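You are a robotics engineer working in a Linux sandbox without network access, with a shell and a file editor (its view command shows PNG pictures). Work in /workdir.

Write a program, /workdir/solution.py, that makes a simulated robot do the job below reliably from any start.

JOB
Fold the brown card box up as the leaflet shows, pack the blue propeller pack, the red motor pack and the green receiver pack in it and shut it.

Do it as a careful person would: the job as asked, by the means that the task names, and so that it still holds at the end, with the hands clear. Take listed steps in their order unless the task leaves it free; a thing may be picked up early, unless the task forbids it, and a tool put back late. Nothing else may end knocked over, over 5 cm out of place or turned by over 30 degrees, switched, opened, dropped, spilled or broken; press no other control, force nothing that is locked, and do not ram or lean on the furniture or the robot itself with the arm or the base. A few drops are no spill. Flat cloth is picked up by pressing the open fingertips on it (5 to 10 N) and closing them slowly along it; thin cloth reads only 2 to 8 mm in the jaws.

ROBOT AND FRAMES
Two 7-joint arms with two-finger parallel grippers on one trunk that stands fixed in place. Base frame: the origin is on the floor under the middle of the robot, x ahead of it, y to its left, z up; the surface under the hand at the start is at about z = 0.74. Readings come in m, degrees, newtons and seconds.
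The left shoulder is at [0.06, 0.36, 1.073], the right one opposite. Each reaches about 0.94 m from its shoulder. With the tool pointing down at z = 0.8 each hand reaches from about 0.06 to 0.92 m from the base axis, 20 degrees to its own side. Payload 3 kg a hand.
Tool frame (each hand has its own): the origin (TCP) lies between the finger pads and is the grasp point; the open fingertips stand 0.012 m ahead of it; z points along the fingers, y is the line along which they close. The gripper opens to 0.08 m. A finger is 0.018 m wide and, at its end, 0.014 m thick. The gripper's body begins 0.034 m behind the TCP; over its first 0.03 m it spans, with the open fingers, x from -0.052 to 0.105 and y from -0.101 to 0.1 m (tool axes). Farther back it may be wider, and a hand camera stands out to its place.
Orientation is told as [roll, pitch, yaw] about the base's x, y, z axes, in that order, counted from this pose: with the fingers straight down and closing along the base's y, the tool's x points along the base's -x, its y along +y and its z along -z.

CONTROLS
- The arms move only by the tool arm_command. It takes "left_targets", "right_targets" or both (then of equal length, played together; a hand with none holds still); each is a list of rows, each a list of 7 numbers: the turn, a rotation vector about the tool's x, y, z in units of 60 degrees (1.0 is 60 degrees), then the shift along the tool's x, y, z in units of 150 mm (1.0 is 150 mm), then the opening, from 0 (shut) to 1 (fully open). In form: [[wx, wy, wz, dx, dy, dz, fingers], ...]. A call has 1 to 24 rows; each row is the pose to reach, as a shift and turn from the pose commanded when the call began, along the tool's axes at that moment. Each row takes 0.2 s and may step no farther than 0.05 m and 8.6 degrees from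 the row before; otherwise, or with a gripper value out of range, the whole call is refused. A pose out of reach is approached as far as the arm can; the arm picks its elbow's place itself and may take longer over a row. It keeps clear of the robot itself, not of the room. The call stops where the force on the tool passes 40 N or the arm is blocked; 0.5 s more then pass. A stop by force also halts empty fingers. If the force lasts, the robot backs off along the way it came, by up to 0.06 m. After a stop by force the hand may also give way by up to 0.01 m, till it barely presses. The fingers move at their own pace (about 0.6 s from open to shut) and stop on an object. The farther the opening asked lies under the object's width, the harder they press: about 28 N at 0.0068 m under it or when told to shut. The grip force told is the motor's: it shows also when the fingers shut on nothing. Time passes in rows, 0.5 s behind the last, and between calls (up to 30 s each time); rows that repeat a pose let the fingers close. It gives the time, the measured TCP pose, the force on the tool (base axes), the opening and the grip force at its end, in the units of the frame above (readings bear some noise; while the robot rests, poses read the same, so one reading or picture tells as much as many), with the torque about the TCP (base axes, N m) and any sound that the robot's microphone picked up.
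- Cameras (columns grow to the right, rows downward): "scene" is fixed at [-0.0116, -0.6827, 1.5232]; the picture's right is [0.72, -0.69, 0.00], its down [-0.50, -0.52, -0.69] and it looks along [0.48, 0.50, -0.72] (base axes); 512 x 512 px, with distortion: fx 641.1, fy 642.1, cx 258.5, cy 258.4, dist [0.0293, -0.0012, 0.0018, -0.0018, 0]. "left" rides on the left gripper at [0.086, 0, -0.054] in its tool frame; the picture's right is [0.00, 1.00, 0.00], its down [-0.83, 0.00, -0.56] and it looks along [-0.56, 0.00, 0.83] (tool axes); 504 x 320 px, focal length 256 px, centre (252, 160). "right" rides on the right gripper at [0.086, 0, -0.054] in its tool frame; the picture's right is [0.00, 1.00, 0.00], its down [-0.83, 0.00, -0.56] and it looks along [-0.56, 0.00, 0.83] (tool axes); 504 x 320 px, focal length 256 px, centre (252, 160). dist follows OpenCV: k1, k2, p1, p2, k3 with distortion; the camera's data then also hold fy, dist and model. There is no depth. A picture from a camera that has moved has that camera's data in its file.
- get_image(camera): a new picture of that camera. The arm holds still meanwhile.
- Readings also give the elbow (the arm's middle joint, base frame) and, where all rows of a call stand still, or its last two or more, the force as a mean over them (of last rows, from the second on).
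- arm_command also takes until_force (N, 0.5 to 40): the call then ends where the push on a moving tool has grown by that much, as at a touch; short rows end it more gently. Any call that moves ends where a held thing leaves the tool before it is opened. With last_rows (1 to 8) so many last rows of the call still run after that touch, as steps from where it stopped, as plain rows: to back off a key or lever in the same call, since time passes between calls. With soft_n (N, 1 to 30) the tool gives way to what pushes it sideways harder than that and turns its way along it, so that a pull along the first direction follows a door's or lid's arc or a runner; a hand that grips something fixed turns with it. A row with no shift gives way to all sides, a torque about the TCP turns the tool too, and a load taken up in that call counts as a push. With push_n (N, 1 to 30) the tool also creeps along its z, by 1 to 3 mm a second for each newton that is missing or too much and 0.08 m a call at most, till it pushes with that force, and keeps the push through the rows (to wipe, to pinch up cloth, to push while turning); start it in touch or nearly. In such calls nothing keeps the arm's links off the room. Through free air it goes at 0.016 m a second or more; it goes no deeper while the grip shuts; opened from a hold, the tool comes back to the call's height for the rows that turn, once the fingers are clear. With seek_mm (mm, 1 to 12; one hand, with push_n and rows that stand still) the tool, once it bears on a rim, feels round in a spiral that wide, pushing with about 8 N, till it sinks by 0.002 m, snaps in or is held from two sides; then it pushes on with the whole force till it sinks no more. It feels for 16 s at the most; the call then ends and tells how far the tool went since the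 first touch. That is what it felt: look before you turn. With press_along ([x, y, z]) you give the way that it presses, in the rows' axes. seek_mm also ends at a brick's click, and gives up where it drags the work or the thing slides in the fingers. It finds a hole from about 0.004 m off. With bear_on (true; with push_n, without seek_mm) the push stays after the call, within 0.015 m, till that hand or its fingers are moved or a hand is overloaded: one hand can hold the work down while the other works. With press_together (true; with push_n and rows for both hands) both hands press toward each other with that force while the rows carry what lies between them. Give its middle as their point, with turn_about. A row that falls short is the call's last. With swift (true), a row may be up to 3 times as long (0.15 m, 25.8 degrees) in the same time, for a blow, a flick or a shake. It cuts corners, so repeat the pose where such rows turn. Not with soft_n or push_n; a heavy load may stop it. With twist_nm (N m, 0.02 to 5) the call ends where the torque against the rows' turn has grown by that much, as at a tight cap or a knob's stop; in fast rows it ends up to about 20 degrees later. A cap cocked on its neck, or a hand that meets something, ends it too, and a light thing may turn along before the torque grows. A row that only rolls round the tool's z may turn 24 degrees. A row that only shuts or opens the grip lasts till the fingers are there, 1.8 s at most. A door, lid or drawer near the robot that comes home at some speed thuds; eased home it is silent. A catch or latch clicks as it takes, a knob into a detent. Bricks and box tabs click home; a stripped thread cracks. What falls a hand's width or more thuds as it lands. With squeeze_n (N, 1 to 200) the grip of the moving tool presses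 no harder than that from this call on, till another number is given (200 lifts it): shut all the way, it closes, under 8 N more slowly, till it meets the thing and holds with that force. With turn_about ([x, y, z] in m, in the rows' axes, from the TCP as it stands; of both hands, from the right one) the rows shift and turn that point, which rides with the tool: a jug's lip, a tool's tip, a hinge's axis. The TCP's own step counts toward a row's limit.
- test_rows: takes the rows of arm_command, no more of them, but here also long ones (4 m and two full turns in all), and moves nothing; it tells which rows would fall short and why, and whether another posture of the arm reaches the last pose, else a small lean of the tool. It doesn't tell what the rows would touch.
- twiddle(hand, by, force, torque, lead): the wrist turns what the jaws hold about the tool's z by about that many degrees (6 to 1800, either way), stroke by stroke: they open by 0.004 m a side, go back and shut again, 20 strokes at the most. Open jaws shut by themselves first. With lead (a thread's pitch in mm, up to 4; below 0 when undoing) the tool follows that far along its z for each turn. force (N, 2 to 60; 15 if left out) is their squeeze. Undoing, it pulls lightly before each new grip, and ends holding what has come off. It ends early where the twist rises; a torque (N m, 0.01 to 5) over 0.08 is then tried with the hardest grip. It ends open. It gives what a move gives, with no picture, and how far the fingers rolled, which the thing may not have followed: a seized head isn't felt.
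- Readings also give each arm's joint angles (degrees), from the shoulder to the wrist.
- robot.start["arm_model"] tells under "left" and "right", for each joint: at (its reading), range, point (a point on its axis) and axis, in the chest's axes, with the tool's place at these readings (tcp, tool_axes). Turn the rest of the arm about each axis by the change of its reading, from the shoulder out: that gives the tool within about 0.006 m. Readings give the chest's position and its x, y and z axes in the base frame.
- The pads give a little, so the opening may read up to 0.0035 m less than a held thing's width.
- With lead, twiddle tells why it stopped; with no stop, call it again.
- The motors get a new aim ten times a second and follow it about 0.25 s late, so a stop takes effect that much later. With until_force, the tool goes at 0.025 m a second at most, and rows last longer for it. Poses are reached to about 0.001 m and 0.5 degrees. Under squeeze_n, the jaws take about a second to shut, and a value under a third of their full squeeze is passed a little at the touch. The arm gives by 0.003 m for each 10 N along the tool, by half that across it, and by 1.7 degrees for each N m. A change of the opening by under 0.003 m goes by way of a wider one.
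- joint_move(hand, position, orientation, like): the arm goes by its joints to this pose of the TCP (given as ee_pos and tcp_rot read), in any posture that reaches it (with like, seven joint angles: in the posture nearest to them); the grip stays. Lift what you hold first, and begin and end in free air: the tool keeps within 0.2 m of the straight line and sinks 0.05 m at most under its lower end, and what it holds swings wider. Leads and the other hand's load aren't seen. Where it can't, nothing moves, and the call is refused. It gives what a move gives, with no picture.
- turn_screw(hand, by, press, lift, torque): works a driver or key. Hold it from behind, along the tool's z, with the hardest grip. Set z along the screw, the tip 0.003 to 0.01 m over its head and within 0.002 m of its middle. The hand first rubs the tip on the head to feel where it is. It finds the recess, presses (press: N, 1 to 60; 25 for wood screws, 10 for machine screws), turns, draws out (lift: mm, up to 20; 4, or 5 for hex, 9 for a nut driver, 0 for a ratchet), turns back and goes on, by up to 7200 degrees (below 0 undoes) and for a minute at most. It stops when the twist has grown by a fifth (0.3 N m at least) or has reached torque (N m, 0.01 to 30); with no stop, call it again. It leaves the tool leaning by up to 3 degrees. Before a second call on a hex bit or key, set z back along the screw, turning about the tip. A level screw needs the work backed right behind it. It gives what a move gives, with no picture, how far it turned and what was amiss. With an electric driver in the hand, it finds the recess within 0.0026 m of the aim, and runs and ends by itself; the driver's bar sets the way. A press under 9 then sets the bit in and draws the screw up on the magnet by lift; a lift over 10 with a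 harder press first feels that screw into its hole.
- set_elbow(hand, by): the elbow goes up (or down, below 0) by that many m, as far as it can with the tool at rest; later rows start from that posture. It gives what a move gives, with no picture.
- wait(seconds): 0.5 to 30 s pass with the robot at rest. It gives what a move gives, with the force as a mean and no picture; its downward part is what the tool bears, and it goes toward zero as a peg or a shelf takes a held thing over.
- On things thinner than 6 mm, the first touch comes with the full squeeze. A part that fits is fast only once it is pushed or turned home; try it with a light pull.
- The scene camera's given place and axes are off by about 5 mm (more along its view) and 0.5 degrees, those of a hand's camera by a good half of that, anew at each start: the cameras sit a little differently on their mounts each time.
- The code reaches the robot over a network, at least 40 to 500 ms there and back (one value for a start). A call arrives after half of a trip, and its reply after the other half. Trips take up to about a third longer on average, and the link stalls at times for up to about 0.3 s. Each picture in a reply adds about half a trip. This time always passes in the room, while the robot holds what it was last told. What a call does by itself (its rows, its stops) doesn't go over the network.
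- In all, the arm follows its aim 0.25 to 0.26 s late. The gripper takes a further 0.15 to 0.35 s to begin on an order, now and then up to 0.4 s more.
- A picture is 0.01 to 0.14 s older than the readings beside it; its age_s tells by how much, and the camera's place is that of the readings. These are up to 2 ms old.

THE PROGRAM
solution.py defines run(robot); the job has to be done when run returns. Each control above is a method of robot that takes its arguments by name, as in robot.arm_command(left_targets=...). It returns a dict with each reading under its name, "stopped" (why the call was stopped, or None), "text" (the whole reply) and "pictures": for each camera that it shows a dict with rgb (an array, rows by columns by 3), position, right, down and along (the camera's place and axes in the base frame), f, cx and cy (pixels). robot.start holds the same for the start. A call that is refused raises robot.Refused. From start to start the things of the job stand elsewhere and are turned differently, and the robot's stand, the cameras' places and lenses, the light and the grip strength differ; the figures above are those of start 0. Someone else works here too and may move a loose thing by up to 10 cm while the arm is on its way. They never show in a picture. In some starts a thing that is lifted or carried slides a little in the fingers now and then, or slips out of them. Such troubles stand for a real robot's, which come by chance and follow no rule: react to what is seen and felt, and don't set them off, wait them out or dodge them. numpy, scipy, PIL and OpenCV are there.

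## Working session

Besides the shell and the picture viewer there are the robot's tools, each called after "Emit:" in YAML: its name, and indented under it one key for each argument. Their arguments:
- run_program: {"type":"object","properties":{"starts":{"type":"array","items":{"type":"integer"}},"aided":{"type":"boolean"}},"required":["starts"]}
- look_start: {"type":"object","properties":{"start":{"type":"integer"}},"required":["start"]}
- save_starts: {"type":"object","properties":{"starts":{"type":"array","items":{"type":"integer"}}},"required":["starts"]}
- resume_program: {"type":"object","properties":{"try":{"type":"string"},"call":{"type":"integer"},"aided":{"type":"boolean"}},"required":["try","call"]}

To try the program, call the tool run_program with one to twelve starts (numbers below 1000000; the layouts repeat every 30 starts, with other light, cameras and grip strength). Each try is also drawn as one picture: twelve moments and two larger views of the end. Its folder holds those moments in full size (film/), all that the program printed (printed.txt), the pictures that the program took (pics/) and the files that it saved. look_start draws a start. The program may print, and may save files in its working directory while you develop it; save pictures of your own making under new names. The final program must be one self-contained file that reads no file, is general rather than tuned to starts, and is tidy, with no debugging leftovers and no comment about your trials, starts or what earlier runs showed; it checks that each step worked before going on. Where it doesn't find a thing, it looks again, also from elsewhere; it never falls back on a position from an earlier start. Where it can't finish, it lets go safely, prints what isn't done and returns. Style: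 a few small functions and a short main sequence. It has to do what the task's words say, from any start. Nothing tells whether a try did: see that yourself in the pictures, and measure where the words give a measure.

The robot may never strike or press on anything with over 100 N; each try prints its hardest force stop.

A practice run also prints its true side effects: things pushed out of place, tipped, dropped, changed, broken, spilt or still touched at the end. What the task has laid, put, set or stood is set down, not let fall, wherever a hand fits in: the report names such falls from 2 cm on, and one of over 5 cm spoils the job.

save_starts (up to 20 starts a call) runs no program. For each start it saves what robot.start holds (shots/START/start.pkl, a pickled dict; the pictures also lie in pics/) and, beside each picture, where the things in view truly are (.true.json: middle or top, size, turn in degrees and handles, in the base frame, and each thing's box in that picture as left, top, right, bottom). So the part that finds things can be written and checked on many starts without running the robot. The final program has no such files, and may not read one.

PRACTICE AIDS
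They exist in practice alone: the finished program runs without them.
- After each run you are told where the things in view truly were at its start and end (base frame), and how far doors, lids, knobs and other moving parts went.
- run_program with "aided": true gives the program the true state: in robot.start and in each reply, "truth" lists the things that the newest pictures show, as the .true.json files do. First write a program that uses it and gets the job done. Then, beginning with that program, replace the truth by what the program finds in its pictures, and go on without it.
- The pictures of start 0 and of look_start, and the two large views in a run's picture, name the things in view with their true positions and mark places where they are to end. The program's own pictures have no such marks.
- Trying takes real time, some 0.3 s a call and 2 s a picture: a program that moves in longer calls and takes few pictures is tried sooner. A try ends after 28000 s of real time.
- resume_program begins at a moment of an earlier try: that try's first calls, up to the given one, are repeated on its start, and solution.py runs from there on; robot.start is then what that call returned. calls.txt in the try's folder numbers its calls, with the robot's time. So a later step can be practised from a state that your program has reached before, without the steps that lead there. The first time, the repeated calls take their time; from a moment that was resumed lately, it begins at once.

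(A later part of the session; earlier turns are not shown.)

```bash
cd /workdir; cat src/fold.py; cat dev/drop.py; cat src/debug.py
```

```text
# ---------------------------------------------------------------- folding

CARD, WALL, SIDE_X, WALL_Y, EAR_Y = 3.0, 51.0, 71.5, 86.5, 83.3
INNER_Y, LID, WING_X, WING, FLAP = 144.4, 162.9, 67.2, 43.3, 43.2
ACROSS = {"left": -90, "right": 90}
AWAY = {"left": 1, "right": -1}
OTHER = {"left": "right", "right": "left"}
LANE = {"left": 100, "right": -190}
SIDES, ENDS = ((1, "far"), (-1, "near")), ((1, "front"), (-1, "back"))
SHOULDER = {"left": (60, 360), "right": (60, -360)}
HIGH, GIVE, STARTED = 170.0, 0.37, 13
LEAFLET, TABLE_LEFT, TABLE_BACK = 420.0, 392.0, 185.0


def fingertips(pose):
    return pose.place + 12 * pose.axes[:, 2]


def level(pose, height):
    """The pose straight over or under this one with the fingertips at that height."""
    return pose._replace(place=pose.place + (0, 0, TABLE + height - fingertips(pose)[2]), pace=45)


def raised(pose, height):
    return max(pose._replace(pace=45), level(pose, height), key=lambda choice: choice.place[2])


def drawn_in(box, pose):
    """The pose brought toward the robot till the wrist may rise without meeting the shelf over the table's back."""
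    return pose._replace(place=pose.place - (max(0, pose.place[0] - box.origin[0] - 130), 0, 0))


def travel(arms, box, height=CLEAR, **goals):
    """Brings the hands up, apart and over their new poses, so that they only turn where they are clear of each other."""
    def aside(hand, pose):
        x, y, z = box.local(pose.place)
        return pose._replace(place=box.point(np.clip(x, -20, 80), AWAY[hand] * max(AWAY[hand] * y, abs(LANE[hand])), z))

    paths = {}
    for hand, goal in goals.items():
        low, goal = raised(arms.aim[hand], CLEAR), raised(goal, height)
        start = raised(drawn_in(box, low), height)
        paths[hand] = [arms.shifted(hand, (0, 0, 8), pace=8), low, drawn_in(box, low), start, aside(hand, start), aside(hand, goal), goal]
    arms.both(**paths)


def pinning(spot, z=CARD, gap=80, lean=-22):
    """The pose that touches the card at `spot` and height z, with the wrist leaning out of the way."""
    return spot.tip(0, 0, z + 0.15 * abs(lean), 0, gap, (lean, 0))


def pin(arms, box, hand, touch, ready, force=(0, 0, 28), height=CLEAR):
    """Presses the box down at the pose `touch` till that hand bears `force`, while the other hand comes over the pose `ready`."""
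    travel(arms, box, height, **{hand: touch, OTHER[hand]: ready})
    steps = ((25, 45), (4, 11), (-1, 1.3), (-GIVE * (force[2] - 7), 2.5))
    arms.go(hand, *[touch._replace(place=touch.place + (0, 0, z), pace=pace) for z, pace in steps], rest=2)
    for _ in range(4):
        excess = arms.force(hand) - force
        if (np.abs(excess) > (4, 4, 2.5)).any():
            arms.go(hand, arms.shifted(hand, GIVE * np.clip(excess, -10, 10) * (0.8, 0.8, 1)), rest=2)


def pin_end(arms, box, hand, y, ready, force=28, height=CLEAR, **how):
    pin(arms, box, hand, pinning(box.sub(0, y, ACROSS[hand]), **how), ready, (-2, 0, force), height)


def lowered(pose):
    return [pose._replace(place=pose.place + (0, 0, z), pace=pace) for z, pace in ((18, 45), (4, 8), (0, 2))]


def square_blank(arms, box, goal):
    """Pushes the flat blank sideways to `goal` by its edges, with one finger at each end."""
    front, back = (np.sign(goal.local(box.point(0, y))[0]) for y in (158, -325))
    choices = [(69, -325, 0)] if back > 0 else [(-69, -325, 25), (-130, -105, 25)][:1 if box.fold["near side"] > STARTED else 2]
    spots = {"left": (front * (SIDE_X + 9), 158, -24 * (goal.local(box.point(0, 158))[0] > 40)),
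             "right": max(choices, key=lambda spot: np.linalg.norm(box.point(*spot[:2])[:2] - SHOULDER["right"]))}
    starts = {hand: box.tip(x + 9 * np.sign(x), y + 5 * AWAY[hand], 1.5 + 0.155 * abs(lean), lean=(lean, 0))
              for hand, (x, y, lean) in spots.items()}
    travel(arms, box, **starts)
    arms.both(**{hand: lowered(start) for hand, start in starts.items()})
    arms.both(**{hand: [goal.tip(x, y, 1.5 + 0.155 * abs(lean), lean=(lean, 0), pace=8)] for hand, (x, y, lean) in spots.items()})


def shove_blank(arms, box, way):
    """Pushes the flat blank lengthwise by the end of its flap."""
    def fingers(y, z):
        return box.tip(0, y - WALL_Y - WALL - LID - FLAP, z, ACROSS["right"], 60, (0, -4), (-9, 0), 12)

    travel(arms, box, left=box.tip(0, 200, HIGH), right=fingers(-10, 0))
    arms.go("right", *lowered(fingers(-10, 2.5)), rest=1)
    height = 2.5
    for y in (*np.linspace(-6, way, 2 + int(way / 30)), way - 8):
        height += np.clip(max(TABLE + 1.3 - fingertips(arms.pose("right"))[2], GIVE * (arms.force("right")[2] - 3)), -1.5, 1.5)
        arms.go("right", fingers(y, height), rest=1)


def lift_edge(arms, hand, hinge, finger, length, force):
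    """Slides a fingertip up to a flat panel's free edge, pushes it toward its crease and lifts it by friction.

    `finger` makes a pose of the tip's distance from the crease and its height.  Tells whether the edge was felt up to the top.
    """
    def go(*steps):
        poses = [finger(x, z)._replace(pace=pace) for x, z, pace in steps]
        arms.go(hand, *[pose._replace(place=pose.place + (0, 0, low)) for pose in poses], rest=2)
        return arms.force(hand) @ hinge.axes

    skim = 1.5 if hinge.axes[0, 0] < -0.5 else 0.8  # from the robot's side the fingertip has to pass over the table's edge
    depth, low = -7.5, skim + 0.7
    push, _, bearing = go((length + 6, 20, 45), (length + 6, 3, 8), (length + 6, 0, 1.5))
    while push < force:
        depth, low = depth + 1.5, low + np.clip(max(GIVE * (bearing - 2.5), TABLE + skim - fingertips(arms.pose(hand))[2]), -1.5, 1.5)
        if depth > 22:
            raise Trouble("the card's edge was not felt")
        push, _, bearing = go((length - depth, 0, 1.5))
    arc = [polar(length, tilt) - (depth - np.interp(tilt, (20, 50), (0, push / 3.5 - 2)), 0) for tilt in np.linspace(3, 50, 14)]
    return go(*[(x, z, 40) for x, z in arc])[0] > 3


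def crack(arms, box, hand, touch, hinge, yaw, length, force):
    """Starts a fold with the side of the shut fingers while the other hand pins the card, and tells whether it was felt to give."""
    def finger(x, z):
        return hinge.tip(x, 0, z, yaw, 0, (np.clip(z / 2 - 4, -2, 12), 0), (polar(9, yaw)[0], 0), 6)

    pin(arms, box, OTHER[hand], touch, finger(length + 6, 0), hinge.axes @ (-force / 3, 0, 30))
    felt = lift_edge(arms, hand, hinge, finger, length, force)
    arms.go(hand, *[finger(*polar(length, tilt) - (0, 2)) for tilt in np.linspace(50, 15, 7)], finger(length + 8, 10))
    return felt


def crack_across(arms, box, side, x, y, length):
    """Starts a fold at the far or the near side, pinning the card in line with the push."""
    if side > 0:
        return crack(arms, box, "right", pinning(box.sub(-35, y + 25), lean=-20), box.sub(x, y - 20), 0, length, 16)
    return crack(arms, box, "left", pinning(box.sub(35, y - 25), lean=25), box.sub(-x, y + 20, 180), 180, length, 16)


def crease(arms, box, hand, touch, side, hinge, y, length, angle, lean=0):
    """Folds a started panel at one side over to `angle` with a finger's pad, and lets it spring back."""
    def pad(x, z, pace=40):
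        return box.tip(side * (hinge + x - 25), y, z + 0.15 * lean, ACROSS[hand], 50, (0, lean * AWAY[hand]), pace=pace)

    def pushing(tilt, pace=8):
        along = polar(length - 1.2, tilt) - (0, 10.8) if tilt < 90 else polar(length - 12, tilt)
        return pad(*along + polar(CARD / 2, tilt - 90) + (0, CARD / 2), pace)

    pin(arms, box, OTHER[hand], touch, pad(length + 5, 0))
    arms.go(hand, pad(length + 5, 26), pad(length + 5, 7, 8))
    for part in np.array_split(np.arange(angle, 16, -8)[::-1], 2):
        arms.go(hand, *[pushing(tilt) for tilt in part], rest=1)
    arms.go(hand, pad(12, length - 8, 12), pad(12, 70))


def start_side(arms, box, side):
    return crack_across(arms, box, side, SIDE_X, 0, WALL)


def fold_side(arms, box, side):
    crease(arms, box, "left", pinning(box.sub(0, -155, ACROSS["right"])), side, SIDE_X, 20, WALL, 130)


def fold_ear(arms, box, side, end):
    """Sweeps one ear round and then pinches it toward its side wall, so that it comes to rest square."""
    def jaws(x, y, gap, z=35, pace=40):
        return box.tip(side * x, end * y, z, ACROSS[hand], gap, (0, 10 * AWAY[hand]), pace=pace)

    def behind(angle, z=35):
        hinge, radius = np.interp(angle, (110, 130), (78, SIDE_X)), np.interp(angle, (25, 70), (48, 40))
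        along, facing = polar(1, 90 + angle), polar(1, angle)
        x, y = (hinge, EAR_Y) + radius * along + (CARD / 2 + np.abs(facing) @ (7, 9)) * facing
        gap = np.interp(angle, (35, 88, 108, 128, 145, 165), (0, 60, 60, 46, 33, 20))
        return jaws(x + 7 + gap / 2, y, gap, z)

    hand, pinned = ("left", -155) if end > 0 else ("left", -250) if side < 0 else ("right", 177)
    pin_end(arms, box, OTHER[hand], pinned, jaws(117, 131, 0))
    arms.go(hand, jaws(117, 131, 0, pace=20), jaws(97, 131, 0, pace=10), *map(behind, (5, 20, 35, *np.linspace(41, 88, 9))), rest=2)
    arms.go(hand, *map(behind, np.linspace(94, 160, 12)), *[jaws(68, 47, gap) for gap in (20, 20, 15)], rest=2)
    arms.go(hand, *map(behind, np.linspace(155, 85, 8)), behind(85), behind(85, z=85))


def raise_front(arms, box):
    """Stands the front wall up by its far edge and lets it spring back."""
    def finger(y, z, lean=(0, 0), pace=8):
        return box.tip(0, y, z, ACROSS["left"], 0, lean, (-9, 0), pace)

    def around(radius, angle, lower=0):
        lean = np.interp(angle, (15, 45), (0, 24)), np.interp(angle, (25, 55, 95), (0, 17, 39))
        return finger(*(WALL_Y, CARD / 2 - lower) + polar(radius, angle), lean, 16)

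    crack(arms, box, "left", pinning(box.sub(0, -26, ACROSS["right"]), lean=-10), box.sub(0, 133, 90), 180, 61, 8)
    arms.go("left", finger(199, 7), finger(187, 10), *[around(np.interp(a, (15, 25, 40), (102, 98, 97)), a, 12) for a in range(17, 56, 3)], rest=1)
    arms.go("left", *[around(86, a) for a in range(54, 100, 5)], rest=1)
    arms.go("left", *[around(88, a) for a in (85, 70, 55)], finger(160, 60, (22, 16), 16), finger(186, 60, (18, 12), 16), finger(190, 110, (18, 8), 16))


def on_ears(box, angle, over=0, pace=4):
    """The right hand's pose on the two back ears when the side walls stand at that angle."""
    x, z = polar(42, angle) + polar(45, angle + 90)
    return box.tip(0, -84, z + over - np.interp(angle, (60, 90), (1.5, 3)), ACROSS["right"], 2 * (SIDE_X + x - 14), (0, -20), pace=pace)


def hold_sides(arms, box):
    """Draws both back ears down and together till the side walls stand upright."""
    arms.go("right", on_ears(box, 60, 16, 15), *[on_ears(box, angle) for angle in np.linspace(60, 90.5, 14)], rest=3)
    _, y, z = box.local(fingertips(arms.pose("right")))
    if arms.force("right")[2] < 6 or abs(z - 0.36 * (y + EAR_Y) - 45.4) > 2.5:
        raise Trouble("the side walls did not come upright")


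def roll_front(arms, box):
    """Rolls the front wall over the ears and pinches its two halves together, while the right hand holds the side walls."""
    def jaws(inner, outer, z, pace=8):
        return box.tip(0, (inner + outer) / 2, z, 0, outer - inner, pace=pace)

    def leading(y, z, pace=8):
        return jaws(y + 14, y + 74, z, pace)

    def closing(*steps):
        return [jaws(*step) for step in steps for _ in range(2)]

    def trailing(y, z, gap, lean, pace=8):
        return box.tip(0, y, z, 0, gap, (0, lean), (0, gap / 2), pace)

    travel(arms, box, 110, left=leading(190, 0), right=on_ears(box, 60))
    hold_sides(arms, box)
    if box.fold["wall top"] + box.fold["inner wall"] > 65:
        arms.go("left", trailing(150, 80, 80, 35, 30), trailing(135, 28, 80, 35, 15),
                *[trailing(*p) for p in ((120, 30, 80, 35), (100, 35, 76, 33), (89, 40, 62, 28), (92, 45, 55, 10))], rest=1)
    else:
        arms.go("left", leading(190, 52, 20), *[leading(*(WALL_Y, CARD / 2) + polar(max(89, 105 - a / 4), a)) for a in range(34, 91, 7)], rest=1)
        arms.go("left", *[leading(*p) for p in ((75, 90), (62, 89), (50, 87), (40, 83), (31, 76), (26, 68), (25, 61), (25, 56))], rest=1)
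    arms.go("left", *closing((41.5, 95, 48), (45, 93, 41), (50, 91, 35), (54, 90, 28), (54, 90, 20), (54, 90, 12)), rest=2)
    arms.both(left=closing((59, 90, 12), (64, 90, 13), (69, 90, 15), (74, 90, 17), (78, 89, 19), (EAR_Y - 2, EAR_Y + 2, 19)),
              right=[on_ears(box, 90.5, 3), on_ears(box, 88.5, 5.5)], rest=2)
    arms.go("right", on_ears(box, 88.5, 30, 8))


def lock_front(arms, box):
    """Rolls the front wall in and presses on it with the palm till both tabs click; the fingers' opening steers the tabs to their slots."""
    def press(gap, z):
        z = max(z, fingertips(arms.pose("left"))[2] - TABLE - 9)
        arms.move(left=[box.tip(0, EAR_Y, z, 0, gap, pace=2)], rest=3)

    roll_front(arms, box)
    for steps in (((8.6, 18), (8.6, 4), (8.6, -1)), ((13, 11), (4, 12), (7.8, 12), (7.8, 4), (7.8, -1)),
                  ((13, 11), (10, 6), (6, 5), (0, 4), (9, -1))) * 2:
        for step in steps:
            if arms.clicks < 2:
                press(*step)
    press(28, 8)
    if arms.clicks < 2:
        raise Trouble("the front wall's tabs did not click home")


def slide(arms, box, goal):
    """Draws the tray to `goal` by its front wall."""
    def jaws(frame, gap, pace=40):
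        return frame.tip(0, EAR_Y, 30, 0, gap, pace=pace)

    travel(arms, box, left=jaws(box, 36))
    arms.go("left", jaws(box, 36, 15))
    if not 5 < arms.grip("left", 0, 15) < 16:
        raise Trouble("the front wall is not in the fingers")
    arms.go("left", jaws(goal, 0, 12), rest=2)
    arms.grip("left", 36)


def start_wing(arms, box, side):
    return crack_across(arms, box, side, WING_X, -236, WING)


def fold_wing(arms, box, side):
    crease(arms, box, "left", pinning(box.sub(0, -330, ACROSS["right"]), gap=70), side, WING_X, -215, WING, 177, 17)


def lid_point(wall, lid, along, across=0):
    """Where (y, z) a point of the lid is, with the back wall and the lid folded by these angles."""
    y, z = (WALL_Y, CARD / 2) + polar(WALL, wall) + polar(along, wall + lid) + polar(across, wall + lid + 90)
    return -y, z


def lift_lid(arms, box):
    """Lifts the lid off the table by its far wing."""
    def jaws(angle, gap, across=14, pace=15):
        return box.tip(WING_X, *lid_point(angle, 0, 125, across), ACROSS["right"], gap, (0, angle - 20), pace=pace)

    pin_end(arms, box, "left", 76, jaws(0, 40), 26, z=54, lean=-30)
    arms.go("right", jaws(0, 40), rest=1)
    if not 1 < arms.grip("right", 0, 12) < 6:
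        raise Trouble("the wing is not in the fingers")
    arms.go("right", *[jaws(angle, 0) for angle in (*range(4, 61, 4), 52, 44, 36, 28, 20)], rest=1)
    arms.grip("right", 30)
    arms.go("right", jaws(20, 30, CLEAR, 30))


def raise_back(arms, box):
    """Takes the flap between the fingers, stands the back wall up by it and then creases it."""
    def fork(wall, lid, flap, heading, gap=6, out=-14, pace=15):
        y, z = lid_point(wall, lid, LID + polar(28, flap)[0], polar(28, flap)[1]) + polar(out, 180 - heading)
        return box.tip(30, y, z, 0, gap, (0, heading - 90), pace=pace)

    def turned(wall, lid, heading, **how):
        return fork(wall, lid, heading - wall - lid, heading, **how)

    wall, lid, flap = (box.fold[name] for name in ("back wall", "lid", "flap"))
    pin_end(arms, box, "left", 76, fork(wall, lid, flap, 55, 56, 70), 26, 140, z=54, lean=-36)
    arms.go("right", fork(wall, lid, flap, 55, 56, 70, 40), fork(wall, lid, flap, 55, 56), rest=1)
    arms.go("right", *[fork(wall + (45 - wall) * k, lid + (8 - lid) * k, flap, 55, 56 - 50 * k) for k in np.linspace(0, 1, 12)], rest=2)
    arms.go("right", *[turned(a, 10, max(55, a - 5)) for a in np.linspace(48, 92, 12)], rest=2)
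    arms.go("right", *[turned(a, 8, 87 + (92 - a) * 0.62) for a in np.linspace(88, 24, 12)], rest=2)
    arms.go("right", *[turned(a, 8, 110) for a in (30, 36, 42, 48, 54)], rest=1)
    arms.go("right", *[turned(a, 4, a + 55) for a in (48, 42, 36)], turned(32, 2, 87, gap=50), rest=2)
    arms.go("right", turned(32, 2, 87, gap=50, out=50, pace=30))


def on_lid(box, wall, lid, along=151, across=-CARD / 2, pace=16):
    """The right hand's pose with its fingertips on the outside of the lid."""
    return box.tip(0, *lid_point(wall, lid, along, across), ACROSS["right"], 64, (0, -50), (-9, 0), pace)


def swing_lid(arms, box):
    """Pushes the lid up and over with the right hand, and holds it ajar."""
    def pushing(swing, *place):
        lid = max(box.fold["lid"], np.interp(swing, (35, 65), (0, 10)), swing - 91)
        return on_lid(box, swing - lid, lid, *place)

    swing = box.fold["back wall"] + box.fold["lid"] - 8
    behind = pushing(swing + 8, 250, 25, 40)
    pin_end(arms, box, "left", 78, behind, 18, 180, z=54, lean=-38)
    arms.go("right", behind, pushing(swing, 215, -CARD / 2, 30), pushing(swing), rest=1)
    arms.go("right", *map(pushing, np.linspace(swing, 133, 24)), rest=1)
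    arms.go("left", arms.shifted("left", box.axes @ (0, 8, 10), pace=6), arms.shifted("left", box.axes @ (0, 70, 30), pace=20),
            box.tip(0, 170, 150, 0, 34, (0, 34)))
    arms.go("right", *[pushing(swing)._replace(pace=8) for swing in np.linspace(137, 152, 5)], rest=1)


def tuck_flap(arms, box):
    """Takes the lid over with the left hand, bends the flap in behind the front wall and presses the lid shut."""
    def astride(lid, flap, inner=(-25, -CARD / 2), pace=5):
        """One fingertip's edge is on the flap; the other is at `inner`, told along and into the lid from the flap's crease."""
        outer = polar(22, flap) + polar(CARD / 2, flap - 90)
        gap, tilt = np.linalg.norm(outer - inner), np.degrees(np.arctan2(*(outer - inner)[::-1]))
        return box.tip(0, *lid_point(90, lid, *outer + (LID, 0)), 0, gap, (0, tilt + lid - 90), (0, gap / 2), pace)

    def pressing(lid, lean, pace=3):
        gap = astride(lid, 106).gap
        return box.tip(0, *lid_point(90, lid, LID - 25, -CARD / 2), 0, gap, (0, lean), (0, -gap / 2), pace)

    def backing(away, z=47, pace=5):
        return box.tip(0, -WALL_Y - away, z, ACROSS["right"], 64, (0, -32), (-9, 0), pace)

    arms.go("left", astride(52, 49, (7, -17.5), 30), astride(62, 52, (-1, -13.5)), rest=1)
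    arms.go("right", on_lid(box, 91, 61, 120, -20), backing(20, 117, 30), backing(20, pace=20), backing(0), rest=1)
    arms.go("left", *[astride(62, 52, inner) for inner in ((-3, -17), (-5, -20.5), (-8, -23), (-25, -10))], astride(62, 52), rest=1)
    arms.go("left", *[astride(62 + 3 * k, 52 + 54 * k) for k in np.linspace(0.1, 1, 10)], rest=2)
    arms.go("left", *[astride(lid, 106, pace=3) for lid in (69, 73, 77)], rest=2)
    arms.go("left", pressing(78, 30), pressing(79.5, 24), pressing(82, 10), pressing(85, 0), pressing(89.3, -3, 2), rest=2)
    arms.both(left=[pressing(80, -3)], right=[backing(15, pace=3)])

def run(robot):
    arms,eyes=resumed(robot,STATE); spy=arms.robot; rng=np.random.default_rng(SEED)
    def true(p):
        t=spy.truth[p.name]; return f"{eyes.box.local(1000*vec(*t['centre']))} yaw{t['yaw']} tilt{t['tilt']} top{round(1000*t['foot_top_z'][1]-740)}"
    for i,n in enumerate(COUNTS):
        pack=PACKS[i]
        for k in range(n):
            try:
                arms.go("right", eyes.box.tip(40, -350, HIGH + 45, 0, 80, (24, -10)))
                come_over(arms,eyes,pack); hold=pick(arms,eyes,pack)
                d=rng.uniform(-22,14); x,y=[(SIDE_X+d,rng.uniform(0,80)),(rng.uniform(-50,60),EAR_Y+d)][rng.integers(2)]
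                spot=eyes.box.sub(x,y,rng.uniform(-60,25)-hold.turn)
                arms.go('left',raised(arms.aim['left'],CARRY_Z),hand_at(spot,hold).tip(0,0,CARRY_Z),rest=1)
                arms.grip('left',hold.width+8); look_over(arms,eyes,{})
                print('DROP',pack.name,round(x),round(y),true(pack))
                work(arms,eyes,PACKING[:i+1]); print('RESULT ok',true(pack))
            except Trouble as t:
                print('RESULT FAIL',t,true(pack)); let_go(arms); look_over(arms,eyes,{})
                if 'could not' in str(t): return
        work(arms,eyes,PACKING[:i+1])

# ================= practice layer
import sys,builtins
def print(*a): builtins.print(*a,file=sys.stdout if "mock" in sys.argv[0] else open("log.txt","a"))
np.set_printoptions(precision=1,suppress=True,linewidth=220)
class Spy:
    def __init__(s,robot):
        s.r=robot; s.Refused=robot.Refused; s.start=robot.start; s.truth={}; s.lately=set(); s.fresh=set(); s.n=0; s.eyes=None; s.last=robot.start; s.quiet=False; s.take(robot.start)
    def take(s,rep):
        if 'left_ee_pos' in rep: s.last=rep
        t=rep.get('truth')
        if t:
            if isinstance(t,dict): t=t.get('things',t)
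            s.fresh={rename(x['name'].replace('brown card box ','')) for x in t}; s.lately|=s.fresh
            for x in t: s.truth[rename(x['name'].replace('brown card box ',''))]=x
        return rep
    def __getattr__(s,name):
        f=getattr(s.r,name)
        def call(**kw):
            rep=s.take(f(**kw)); s.n+=1
            if not s.quiet: s.show(name,kw,rep)
            return rep
        return call
    def ang(s): return ' '.join(ab(k)+'=%.0f'%v['now'] for k,v in s.truth.items() if 'now' in v and abs(v['now'])>0.9 and k in s.fresh and 'switch' not in k and not ('ear' in k.split()[-1] and 87<v['now']<93)) if s.truth else ''
    def show(s,name,kw,rep):
        fr=sys._getframe(2)
        while fr.f_code.co_name in('move','go','look','both','each','play','views','<lambda>','<dictcomp>','<listcomp>'): fr=fr.f_back
        B=s.eyes.box if s.eyes else Frame(0,0,0); r=s.last; o=f"[{s.n}] {fr.f_code.co_name}:{fr.f_lineno}"
        open('joints.txt','a').write(repr((s.n,r['left_joint angles'],r['right_joint angles'],'meet the other' in rep['text'],'leant' in rep['text']))+'\n')
        if name=='get_image':
            import json
            open('views.jsonl','a').write(json.dumps(dict(n=s.n,cam=kw['camera'],truth=rep.get('truth'),tag=getattr(s,'tag',None),hands={k:r[k] for k in r if k.endswith(('ee_pos','tcp_rot','gripper_width'))}))+'\n'); return
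        for h in HANDS:
            R=turn('xyz',r[h+'_tcp_rot'])@DOWN; p=1000*vec(*r[h+'_ee_pos'])+12*R[:,2]; f=B.axes.T@vec(*r.get(h+'_mean force',r[h+'_ft_force']))
            if h+'_targets' in kw or kw.get('hand')==h: o+=f" {h[0].upper()}{B.local(p)} g{1000*r[h+'_gripper_width']:.1f}/{r[h+'_gripper_force']:.0f} F{np.round(f).astype(int)}"
            elif np.linalg.norm(f)>2.5: o+=f" {h[0]}F{np.round(f).astype(int)}"
        if 'brown card box' in s.truth:
            t=s.truth['brown card box']; o+=f" b{np.round(B.local(1000*vec(*t['centre']))-(0,0,1.5)).astype(int)}{(t['yaw']-B.yaw)%360-180:.0f}"+(f" t{t['tilt']}" if t['tilt'] else '')
        extra=[l for l in rep['text'].split('\n') if not l.startswith(('left_','right_','chest','clock','stops so far','left joints','right joints'))]
        print(o,s.ang(),[e[:160] for e in extra if e] or '')
    def true_pose(s):
        T={k:s.truth[k] for k in s.lately}
        M={'brown card box':(0,0),'far side':(71.5,0),'near side':(-71.5,0),'front wall':(0,86.5),'back wall':(0,-86.5)}
        if abs(T.get('back wall',{'now':9})['now'])<3: M['lid']=(0,-137.5)
        if abs(T.get('front wall',{'now':9})['now'])<3: M['wall top']=(0,137.5)
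        k=[n for n in M if n in T]
        if len(k)<3: return np.full(3,np.nan)
        A=np.array([complex(*M[n]) for n in k]); B=1000*np.array([complex(*T[n].get('pivot',T[n]['centre'])[:2]) for n in k])
        a=np.angle(np.sum((B-B.mean())*np.conj(A-A.mean()))); c=B.mean()-A.mean()*np.exp(1j*a)
        return np.array([c.real,c.imag,np.degrees(a)])
def rename(k): return k.replace('left','far').replace('right','near').replace('lid wing','wing').replace('lid flap','flap')
def ab(k): return ''.join(w[0] for w in k.replace('front wall','F W').split())
_refine,_Eyes,_run=refine,Eyes,run
FITS=[]
def refine(*a):
    r=_refine(*a); FITS.append(round(r[2],2)); return r
class Eyes(_Eyes):
    def __init__(s,arms): super().__init__(arms); s.spy=arms.robot; s.spy.eyes=s; s.spy.tag=('cal',{})
    def note(s,what,ok,expect={}):
        P=s.spy; T={k:P.truth[k] for k in P.lately}
        o=[f"{ab(k)}{a:.0f}"+(f"/{T[k]['now']:.0f}" if k in T else '') for k,a in s.box.fold.items() if k in expect or k in T and abs(T[k]['now']-a)>6]
        o+=[f"{p.name[0].upper()}{np.round(s.box.local(f.origin)[:2]).astype(int)}"+(f"!{e}" if p.name in T and np.abs(e:=f.origin[:2]-1000*vec(*T[p.name]['centre'][:2])).max()>3 else '')+('T' if f.size!=p.size else '') for p,f in s.packs.items()]
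        print(f'SEE[{P.n}]',what,ok,*FITS,s.shape[:3],'err',s.shape[:3]-P.true_pose(),*o); FITS.clear(); P.lately=set()
        open('state.txt','a').write(repr((P.n,s.shape.round(2).tolist(),s.mounts.round(3).tolist(),s.leaflet and s.leaflet.origin[:2].tolist(),{p.name:(*f.origin[:2].tolist(),float(f.yaw),f.size) for p,f in s.packs.items()}))+'\n')
        return ok
    def views(s,*a): s.spy.lately=set(); return super().views(*a)
    def find_things(s,v): return s.note('find',super().find_things(v))
    def see_box(s,e,*a): s.spy.tag=('box',e); return s.note('box',super().see_box(e,*a),e)
    def see_pack(s,p): s.spy.tag=('pack',p.name); return s.note(p.name.split()[0],super().see_pack(p))
    def see_leaning(s,p):
        ok=super().see_leaning(p); f=s.packs[p]; t=s.spy.truth[p.name]
        print('LEAN',ok,s.box.local(f.origin)[:2],round(f.yaw),np.array(f.size),round(f.slope),'true',s.box.local(1000*vec(*t['centre'])),t['yaw'],t['tilt'],t['foot_top_z']); return ok
def run(robot): _run(Spy(robot))
def resumed(robot,state):
    arms=Arms(Spy(robot)); eyes=Eyes(arms); _,shape,mounts,leaf,packs=state
    eyes.believe(np.array(shape)); eyes.mounts=np.array(mounts); eyes.leaflet=Frame(*leaf,0); eyes.packs={p:Frame(*packs[p.name]) for p in PACKS}
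    return arms,eyes
```

```bash
cd /workdir; cat src/vision.py
```

```text
# ---------------------------------------------------------------- the box's shape

Panel = namedtuple("Panel", "parent pivot axis corners")


def mirrored(*half):
    return [*half, *[(-x, y) for x, y in half[::-1]]]


def cut_out():
    """The blank's panels as they lie flat, each with the crease that joins it to its parent."""
    def along(parent, y, *half):
        return Panel(parent, vec(0, y, CARD / 2), vec(np.sign(y), 0, 0), vec(*mirrored(*half)))

    lid, flap, top = -WALL_Y - WALL, -WALL_Y - WALL - LID, WALL_Y + WALL
    panels = {"base": along(None, 0, (SIDE_X, -WALL_Y), (SIDE_X, WALL_Y)),
              "front wall": along("base", WALL_Y, (72, WALL_Y), (72, top)),
              "wall top": along("front wall", top, (69, top), (69, INNER_Y)),
              "inner wall": along("wall top", INNER_Y, (69, INNER_Y), (66, 193.6), (56, 193.6), (56, 196.6), (23, 196.6), (23, 193.6)),
              "back wall": along("base", -WALL_Y, (SIDE_X, -WALL_Y), (SIDE_X, lid)),
              "lid": along("back wall", lid, (68.4, lid), (68.4, flap)),
              "flap": along("lid", flap, (62.8, flap), (51, flap - FLAP))}
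    wing = vec((WING_X, -144.5), (75, -147), (85, -153), (97, -168), (110.2, -191), (110.2, -277.8), (WING_X, -295))
    ear = vec((74.2, EAR_Y), (74.2, 142.5), (111, 142.5), (121, 122.5), (121, EAR_Y))
    wall = vec((SIDE_X, -84), (SIDE_X, 84), (SIDE_X + WALL, 84), (SIDE_X + WALL, -84))
    for side, name in SIDES:
        panels[f"{name} side"] = Panel("base", vec(side * SIDE_X, 0, CARD / 2), vec(0, -side, 0), wall * (side, 1))
        panels[f"{name} wing"] = Panel("lid", vec(side * WING_X, 0, CARD / 2), vec(0, -side, 0), wing * (side, 1))
        for end, part in ENDS:
            panels[f"{name} {part} ear"] = Panel(f"{name} side", vec(0, end * EAR_Y, CARD / 2), vec(end, 0, 0), ear * (side, end))
    return panels


PANELS = cut_out()
FOLDS = list(PANELS)[1:]


def placed(shape):
    """Each panel's axes and origin in the base frame, for a shape told as x, y, yaw and the angles of the folds."""
    places = {"base": (turn("z", shape[2]), vec(*shape[:2], TABLE))}
    bends = Rotation.from_rotvec([np.radians(angle) * PANELS[name].axis for name, angle in zip(FOLDS, shape[3:])]).as_matrix()
    for name, bend in zip(FOLDS, bends):
        (axes, origin), pivot = places[PANELS[name].parent], PANELS[name].pivot
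        places[name] = axes @ bend, origin + axes @ (pivot - bend @ pivot)
    return [np.array(part) for part in zip(*places.values())]


def rims():
    """Points along the panels' edges, each with its panel's number, its edge's way and the way out of the panel."""
    found = []
    for number, panel in enumerate(PANELS.values()):
        wound = np.sign(cv2.contourArea(np.float32(panel.corners), True))
        for start, end in zip(panel.corners, np.roll(panel.corners, -1, axis=0)):
            count, way = int(np.linalg.norm(end - start) / 5), (end - start) / np.linalg.norm(end - start)
            found += [(number, (*start + (end - start) * (k + 0.5) / count, CARD / 2), (*way, 0), (wound * way[1], -wound * way[0], 0))
                      for k in range(count if count > 1 else 0)]
    return [np.array(part) for part in zip(*found)]


def carried(places, panels, points):
    """Where points of the flat blank are once their panels are so placed."""
    return np.einsum("nij,nj->ni", places[0][panels], points) + places[1][panels]


RIM_PANEL, RIM_POINT, RIM_WAY, RIM_OUT = rims()
FACES = [(number, np.c_[panel.corners, np.full(len(panel.corners), z)]) for number, panel in enumerate(PANELS.values()) for z in (0, CARD)]
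CORNER, CORNER_PANEL = np.vstack([face for _, face in FACES]), np.concatenate([[number] * len(face) for number, face in FACES])
FACE_ENDS = np.cumsum([len(face) for _, face in FACES])[:-1]


# ---------------------------------------------------------------- seeing

Pack = namedtuple("Pack", "name size berth channel purity")
PACKS = (Pack("blue propeller pack", (84, 34, 18), (0, -38), 2, 0.27), Pack("red motor pack", (44, 40, 20), (33, 26), 0, 0.5),
         Pack("green receiver pack", (58, 34, 17), (-27, 26), 1, 0.2))
MID_REACH = 450, -120
CREEPING = "far side", "near side", "back wall", "flap"
FINGER_ROWS, FLAT, MOUNT_SPREAD = 215, np.zeros(len(FOLDS)), vec(3, 3, 6, 0.3, 0.3, 0.3, 0.4)


def over_table(tan, brightness, brown):
    """How much redder each pixel is than the table at the same brightness, and how much redder card is."""
    def fit(offset, span):
        table = np.full(120, np.percentile(smooth, 6) + offset)
        for _ in range(6):
            above = smooth - table[at]
            card = above > span / 2
            span = np.clip((above @ card + 0.06) / (card.sum() + 1) - above @ ~card / ((~card).sum() + 1), 0.035, 0.08)
            table += gaussian_filter1d(np.bincount(at, above - span * card, 120), 1.5) / counts
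        return np.abs(above - span * card).mean() - offset / 200, tan - table[levels], span

    levels = np.int32(20 * brightness)
    smooth, at = cv2.blur(tan, (5, 5))[brown][::7], levels[brown][::7]
    counts = gaussian_filter1d(np.bincount(at, minlength=120) + 1.0, 1.5)
    return min(fit(0.01, 0.06), fit(-0.01, 0.045), key=lambda result: result[0])[1:]


class View:
    """A hand camera's picture.  Card is told from the table by its redder tan; `card` is 1 on it and 0 off it."""

    def __init__(self, camera, picture, error):
        self.camera, self.rgb, self.focal = camera, np.asarray(picture["rgb"]), picture["f"]
        self.centre = vec(picture["cx"], picture["cy"]) - 0.5
        self.told = 1000 * vec(*picture["position"]), vec(picture["right"], picture["down"], picture["along"]).T
        self.mount(error)
        red, green, blue = np.log(cv2.GaussianBlur(np.float32(self.rgb) + 2, (0, 0), 0.8)).transpose(2, 0, 1)
        warmth, tan = green - blue, red - 1.3 * green + 0.3 * blue
        warmth -= np.percentile(warmth, 70)
        brown = (np.abs(warmth) < 0.1) & (np.abs(tan - np.median(tan[np.abs(warmth) < 0.1])) < 0.12) & (self.rgb[..., 0] < 250)
        tan, span = over_table(tan, green, cv2.erode(np.uint8(brown), np.ones((9, 9))) > 0)
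        self.warm = np.clip(0.5 + (warmth + 0.14) / 0.12, 0, 1)
        self.card = np.clip(tan / span, 0, 1) * self.warm
        hidden = (np.abs(tan) > 0.22) | (self.warm < 0.5) & (np.arange(len(tan)) > FINGER_ROWS)[:, None]
        self.seen = 1 - cv2.dilate(cv2.medianBlur(np.float32(hidden), 3), np.ones((5, 5)))
        self.votes = ((self.card - 0.5) * self.seen)[::2, ::2].copy()

    def mount(self, error):
        """Corrects the camera's place by a shift and a turn in its own axes."""
        place, axes = self.told
        self.place, self.axes = place + axes @ error[:3], axes @ Rotation.from_rotvec(np.radians(error[3:6])).as_matrix()

    def pixels(self, points):
        local = (points - self.place) @ self.axes
        return self.centre + self.focal * local[..., :2] / np.maximum(local[..., 2:], 20)

    def on_plane(self, pixels, height):
        rays = np.c_[(pixels - self.centre) / self.focal, np.ones(len(pixels))] @ self.axes.T
        return (self.place + rays * (TABLE + height - self.place[2]) / rays[:, 2:])[:, :2]

    def silhouette(self, places, scale=1):
        mask = np.zeros(self.card[::scale, ::scale].shape, np.uint8)
        for corners in np.split(np.int32(16 / scale * self.pixels(carried(places, CORNER_PANEL, CORNER)) + 0.5), FACE_ENDS):
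            cv2.fillPoly(mask, [corners], 1, shift=4)
        return mask


def sample(picture, pixels):
    return cv2.remap(np.float32(picture), np.float32(pixels), None, cv2.INTER_LINEAR)


def agreement(views, shape):
    """How much more card than other things the shape covers in the pictures."""
    places = placed(shape)
    return sum(view.votes[view.silhouette(places, 2) > 0].sum() for view in views)


def edges(view, shape, reach):
    """Pairs the points on the shape's silhouette with the card's edge in the picture; also tells how many there were to pair."""
    places = placed(shape)
    eye = np.einsum("nji,nj->ni", places[0][RIM_PANEL], view.place - carried(places, RIM_PANEL, RIM_POINT))
    points = RIM_POINT - np.outer(np.sign((eye * RIM_OUT).sum(axis=1) * eye[:, 2]), (0, 0, CARD / 2))
    at, ahead = (view.pixels(carried(places, RIM_PANEL, points + shift)) for shift in (0, RIM_WAY))
    way = (ahead - at) / np.maximum(np.linalg.norm(ahead - at, axis=1, keepdims=True), 1e-6)
    across, steps = way[:, ::-1] * (1, -1), np.arange(-reach - 3, reach + 3.1, 0.5)
    mask = sample(view.silhouette(places), at[:, None] + across[:, None] * vec(-5, -2.2, 2.2, 5)[:, None]) > 0.5
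    flip = mask[:, :2].all(axis=1) * 1.0 * ~mask[:, 2:].any(axis=1) - mask[:, 2:].all(axis=1) * 1.0 * ~mask[:, :2].any(axis=1)
    out = across * flip[:, None]
    line = at[:, None] + out[:, None] * steps[:, None]
    profile = gaussian_filter1d(np.mean([sample(view.card, line + k * way[:, None]) for k in (-1.5, 0, 1.5)], axis=0), 1.5, axis=1)
    fall = profile[:, :-10] - profile[:, 10:]
    best, rows = fall[:, 1:-1].argmax(axis=1) + 1, np.arange(len(at))
    weights = np.maximum(fall - 0.6 * fall[rows, best, None], 0) * (np.abs(np.arange(fall.shape[1]) - best[:, None]) < 6) + 1e-9
    found = at + out * (weights @ steps[5:-5] / weights.sum(axis=1))[:, None]
    visible = (flip != 0) & (sample(view.seen, line[:, 4:-4]).min(axis=1) > 0.9)
    kept = visible & (fall[rows, best] > 0.33)
    return RIM_PANEL[kept], points[kept], found[kept], out[kept], visible.sum()


def refine(views, shape, mounts, fold_spread, mount_spread=0 * MOUNT_SPREAD):
    """Fits the shape, and the cameras' mounts if they have any spread, to the card's edges.

    Returns both, and the part of the silhouette that lies on an edge.
    """
    scale = np.r_[20, 20, 10, fold_spread, np.tile(mount_spread, len(HANDS))]
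    start, free = np.r_[shape, mounts.ravel()], np.flatnonzero(scale)

    def unpack(change):
        values = start.copy()
        values[free] += change * scale[free]
        for view in views:
            view.mount(values[len(shape):].reshape(mounts.shape)[HANDS.index(view.camera)])
        return values[:len(shape)], values[len(shape):].reshape(mounts.shape)

    def misses(change):
        shape, mounts = unpack(change)
        places = placed(shape)
        return np.concatenate([((view.pixels(carried(places, panels, points)) - found) * out).sum(axis=1) + mounts[HANDS.index(view.camera), 6]
                               for view, (panels, points, found, out, _) in zip(views, pairs)])

    change = np.zeros(len(free))
    for reach, slack in ((8, 3), (4, 1.5), (3, 0.8), (2, 0.6)):
        pairs = [edges(view, unpack(change)[0], reach) for view in views]
        for _ in range(2):
            miss = misses(change)
            slopes = np.stack([(misses(change + 0.01 * unit) - miss) / 0.01 for unit in np.eye(len(free))], axis=1)
            weighted = slopes.T / (1 + (miss / slack) ** 2) / 2
            change -= np.linalg.solve(weighted @ slopes + np.eye(len(free)), weighted @ miss + change)
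    return *unpack(change), np.sum(np.abs(misses(change)) < 1.5) / max(40, sum(pair[-1] for pair in pairs))


def climb(score, start, steps, halvings):
    """Changes one value at a time by ever smaller steps as long as the score grows."""
    best, top = start, score(start)
    for part in 0.5 ** np.arange(halvings):
        moved = True
        while moved:
            moved = False
            for index, sign in product(np.flatnonzero(steps), (1, -1)):
                trial = best + sign * part * steps * (np.arange(len(best)) == index)
                if (value := score(trial)) > top:
                    best, top, moved = trial, value, True
    return best


def find_shape(views, guesses, loose):
    """The shape near one of the guesses that covers the card best, with a liking for the first; only `loose` folds may change."""
    def score(guess, shape):
        return agreement(views, shape) - 0.4 * np.abs(shape - guess)[3:].sum() - 1e6 * (shape[3:].min() < -6)

    found = []
    for guess in guesses:
        moved = climb(partial(score, guess), guess, np.r_[24, 24, 6, FLAT], 3)
        found.append(climb(partial(score, guess), moved, np.r_[4, 4, 1, 16 * loose], 4))
    return max(found, key=partial(score, guesses[0]))


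def search(views, shape, reach):
    """The likeliest few places of the box round about the given one."""
    shifts = np.arange(-reach, reach + 1, 45)
    places = [shape + np.r_[x, y, yaw, 0 * shape[3:]] for x, y, yaw in product(shifts, shifts, (-30, -15, 0, 15, 30))]
    return sorted(places, key=partial(agreement, views))[-3:]


def find_leaflet(views):
    """The middle of the leaflet's foot, where the table meets white paper along a straight line."""
    grid = np.dstack(np.broadcast_arrays(*np.meshgrid(np.arange(440, 800, 1.5), np.arange(-600, 300, 3)), TABLE + CARD))
    edge = 0
    for view in views:
        grey = sample(1 - view.warm, view.pixels(grid))
        warm = sample(view.warm, view.pixels(grid))
        edge = np.maximum(edge, np.roll(warm, 2, axis=1) * np.roll(grey, -2, axis=1))
    length = cv2.GaussianBlur(cv2.blur(edge, (1, int(LEAFLET / 3)), borderType=cv2.BORDER_CONSTANT), (0, 0), 1.5)
    return Frame(*grid[np.unravel_index(length.argmax(), length.shape)][:2], 0) if length.max() > 0.3 else None


def patches(view, pack):
    """The outlines of the patches of the pack's colour that lie wholly in the picture."""
    rgb = cv2.GaussianBlur(np.float32(view.rgb), (0, 0), 0.6) + 4
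    own, others = rgb[..., pack.channel], np.delete(rgb, pack.channel, axis=2).max(axis=2)
    mask = cv2.morphologyEx(np.uint8(1 - others / own > pack.purity), cv2.MORPH_CLOSE, np.ones((5, 5)))
    hulls = [cv2.convexHull(blob)[:, 0] for blob in cv2.findContours(mask, cv2.RETR_EXTERNAL, cv2.CHAIN_APPROX_SIMPLE)[0]]
    return [np.float32(hull) for hull in hulls if cv2.contourArea(hull) >= 120 and hull.min() > 0 and (hull + 1 < mask.shape[::-1]).all()]


def pack_spots(view, pack):
    """The places where a patch of the pack's colour stands on a footprint of its size, each with its misfit."""
    length, width, height = pack.size
    for hull, (size, doubt) in product(patches(view, pack), ((pack.size, 0), ((length, height, width), 2))):
        area, foot = cv2.intersectConvexConvex(*[np.float32(view.on_plane(hull, z)) for z in (1, size[2] + 1)])
        if area > 100:
            (x, y), sides, yaw = cv2.minAreaRect(foot)
            spot = Frame(x, y, yaw + 90 * (sides[1] > sides[0]), size=size)
            yield np.abs(np.sort(sides)[::-1] + 2 - size[:2]).max() + doubt + 20 * max(0, 0.85 - area / np.prod(sides)), spot


def block(pack, pose):
    """The pack's corners, for a pose told as its middle and three angles."""
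    return pose[:3] + vec(*product((-0.5, 0.5), repeat=3)) * pack.size @ turn("xyz", pose[3:]).T


def fit_block(views, pack):
    """The pose in which the pack best covers the patches of its colour in several views, if it does cover them."""
    def overlaps(pose):
        for view, hulls in shown:
            own = cv2.convexHull(np.float32(view.pixels(block(pack, pose))))
            yield max(2 * cv2.intersectConvexConvex(own, hull)[0] / (cv2.contourArea(own) + cv2.contourArea(hull)) for hull in hulls)

    def score(pose):
        return sum(overlaps(pose))

    shown = [(view, hulls) for view in views if (hulls := patches(view, pack))]
    if len(shown) < 2:
        return None
    start = max((vec(*view.on_plane(hull, 30).mean(axis=0), TABLE + 30, 0, 0, 0) for view, hulls in shown for hull in hulls), key=score)
    pose = max((climb(score, start + (0, 0, 0, roll, 40, yaw), vec(8, 8, 8, 16, 16, 16), 5) for roll in (0, 90) for yaw in range(0, 360, 45)), key=score)
    return pose if sorted(overlaps(pose))[-2] > 0.8 else None


def leaning_spot(pack, pose):
    """The spot of a pack in any pose, with its x running uphill; of a nearly square pack the steeper edge counts as the length."""
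    axes, corners = [axis * np.copysign(1, axis[2]) for axis in turn("xyz", pose[3:]).T], block(pack, pose)
    long = int(pack.size[0] < 1.2 * pack.size[1] and axes[1][2] > axes[0][2])
    spot = Frame(*pose[:2], np.degrees(np.arctan2(*(4 * axes[long] - axes[long][2] * axes[2])[1::-1])))
    size = np.ptp(spot.local(corners)[:, 0]), pack.size[1 - long], corners[:, 2].max() - TABLE
    return Frame(*pose[:2], spot.yaw, size, np.degrees(np.arcsin(axes[long][2].clip(0, 1))))


class Eyes:
    """Keeps track of the box, its folds, the packs and the leaflet with the two hand cameras."""

    def __init__(self, arms):
        self.arms, self.mounts = arms, np.zeros((len(HANDS), len(MOUNT_SPREAD)))
        self.packs, self.hindered, self.recent, self.leaflet = {}, Counter(), [], None
        self.believe(np.r_[MID_REACH, 0, FLAT])

    def believe(self, shape):
        self.shape, self.box = shape, Frame(*shape[:3])
        self.box.fold = dict(zip(FOLDS, shape[3:]))

    def folded(self, angles):
        return np.r_[self.shape[:3], list({**self.box.fold, **angles}.values())]

    def views(self, cameras=HANDS):
        return [View(camera, self.arms.look(camera), self.mounts[HANDS.index(camera)]) for camera in cameras]

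    def find_things(self, views):
        """Finds the flat blank, the leaflet and the packs, sets the cameras' mounts right, and tells whether all views agree."""
        rough = find_shape(views, search(views, self.shape, 180), FLAT)
        shape, mounts, fit = refine(views, rough, np.zeros_like(self.mounts), FLAT, MOUNT_SPREAD)
        self.leaflet = find_leaflet(views)
        if fit < 0.85 or not self.leaflet:
            return False
        self.mounts = mounts
        self.believe(shape)
        self.see_packs(views)
        return True

    def see_box(self, expect, cameras=HANDS):
        """Looks at the box after a step that was to bring the folds in `expect` to those angles, and tells whether it was found."""
        views = self.views(cameras)
        worked = np.array([name in expect for name in FOLDS])
        spread = 3 * (worked | np.isin(FOLDS, CREEPING) & (self.shape[3:] > 25))
        guesses = [self.folded(expect), self.shape]
        shape, _, fit = refine(views, find_shape(views, guesses, worked), self.mounts, spread)
        if fit < 0.7:
            guesses = [shape, *search(views, guesses[0], 135), *search(views, guesses[1], 135)]
            anew, _, better = refine(views, find_shape(views, guesses, FLAT + 1), self.mounts, FLAT + 3)
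            shape, fit = (anew, better) if better > 0.72 else (shape, fit)
        if fit > 0.6:
            self.believe(np.r_[shape[:3], np.maximum(shape[3:], 0)])
            self.see_packs(views)
        return fit > 0.6

    def see_packs(self, views):
        """Notes where the packs are that these views show whole, and returns those packs."""
        seen = {}
        for pack in PACKS:
            misfit, spot = min((found for view in views for found in pack_spots(view, pack)), key=lambda found: found[0], default=(99, None))
            if misfit < 5.5:
                seen[pack] = spot
        self.packs.update(seen)
        return seen

    def see_pack(self, pack):
        self.recent = [*self.recent[-3:], *self.views(["left"])]
        return pack in self.see_packs(self.recent[-1:])

    def see_leaning(self, pack):
        """Makes out, from the last four looks for it, a pack that does not lie flat."""
        if (pose := fit_block(self.recent, pack)) is not None:
            self.packs[pack] = leaning_spot(pack, pose)
        return pose is not None
```

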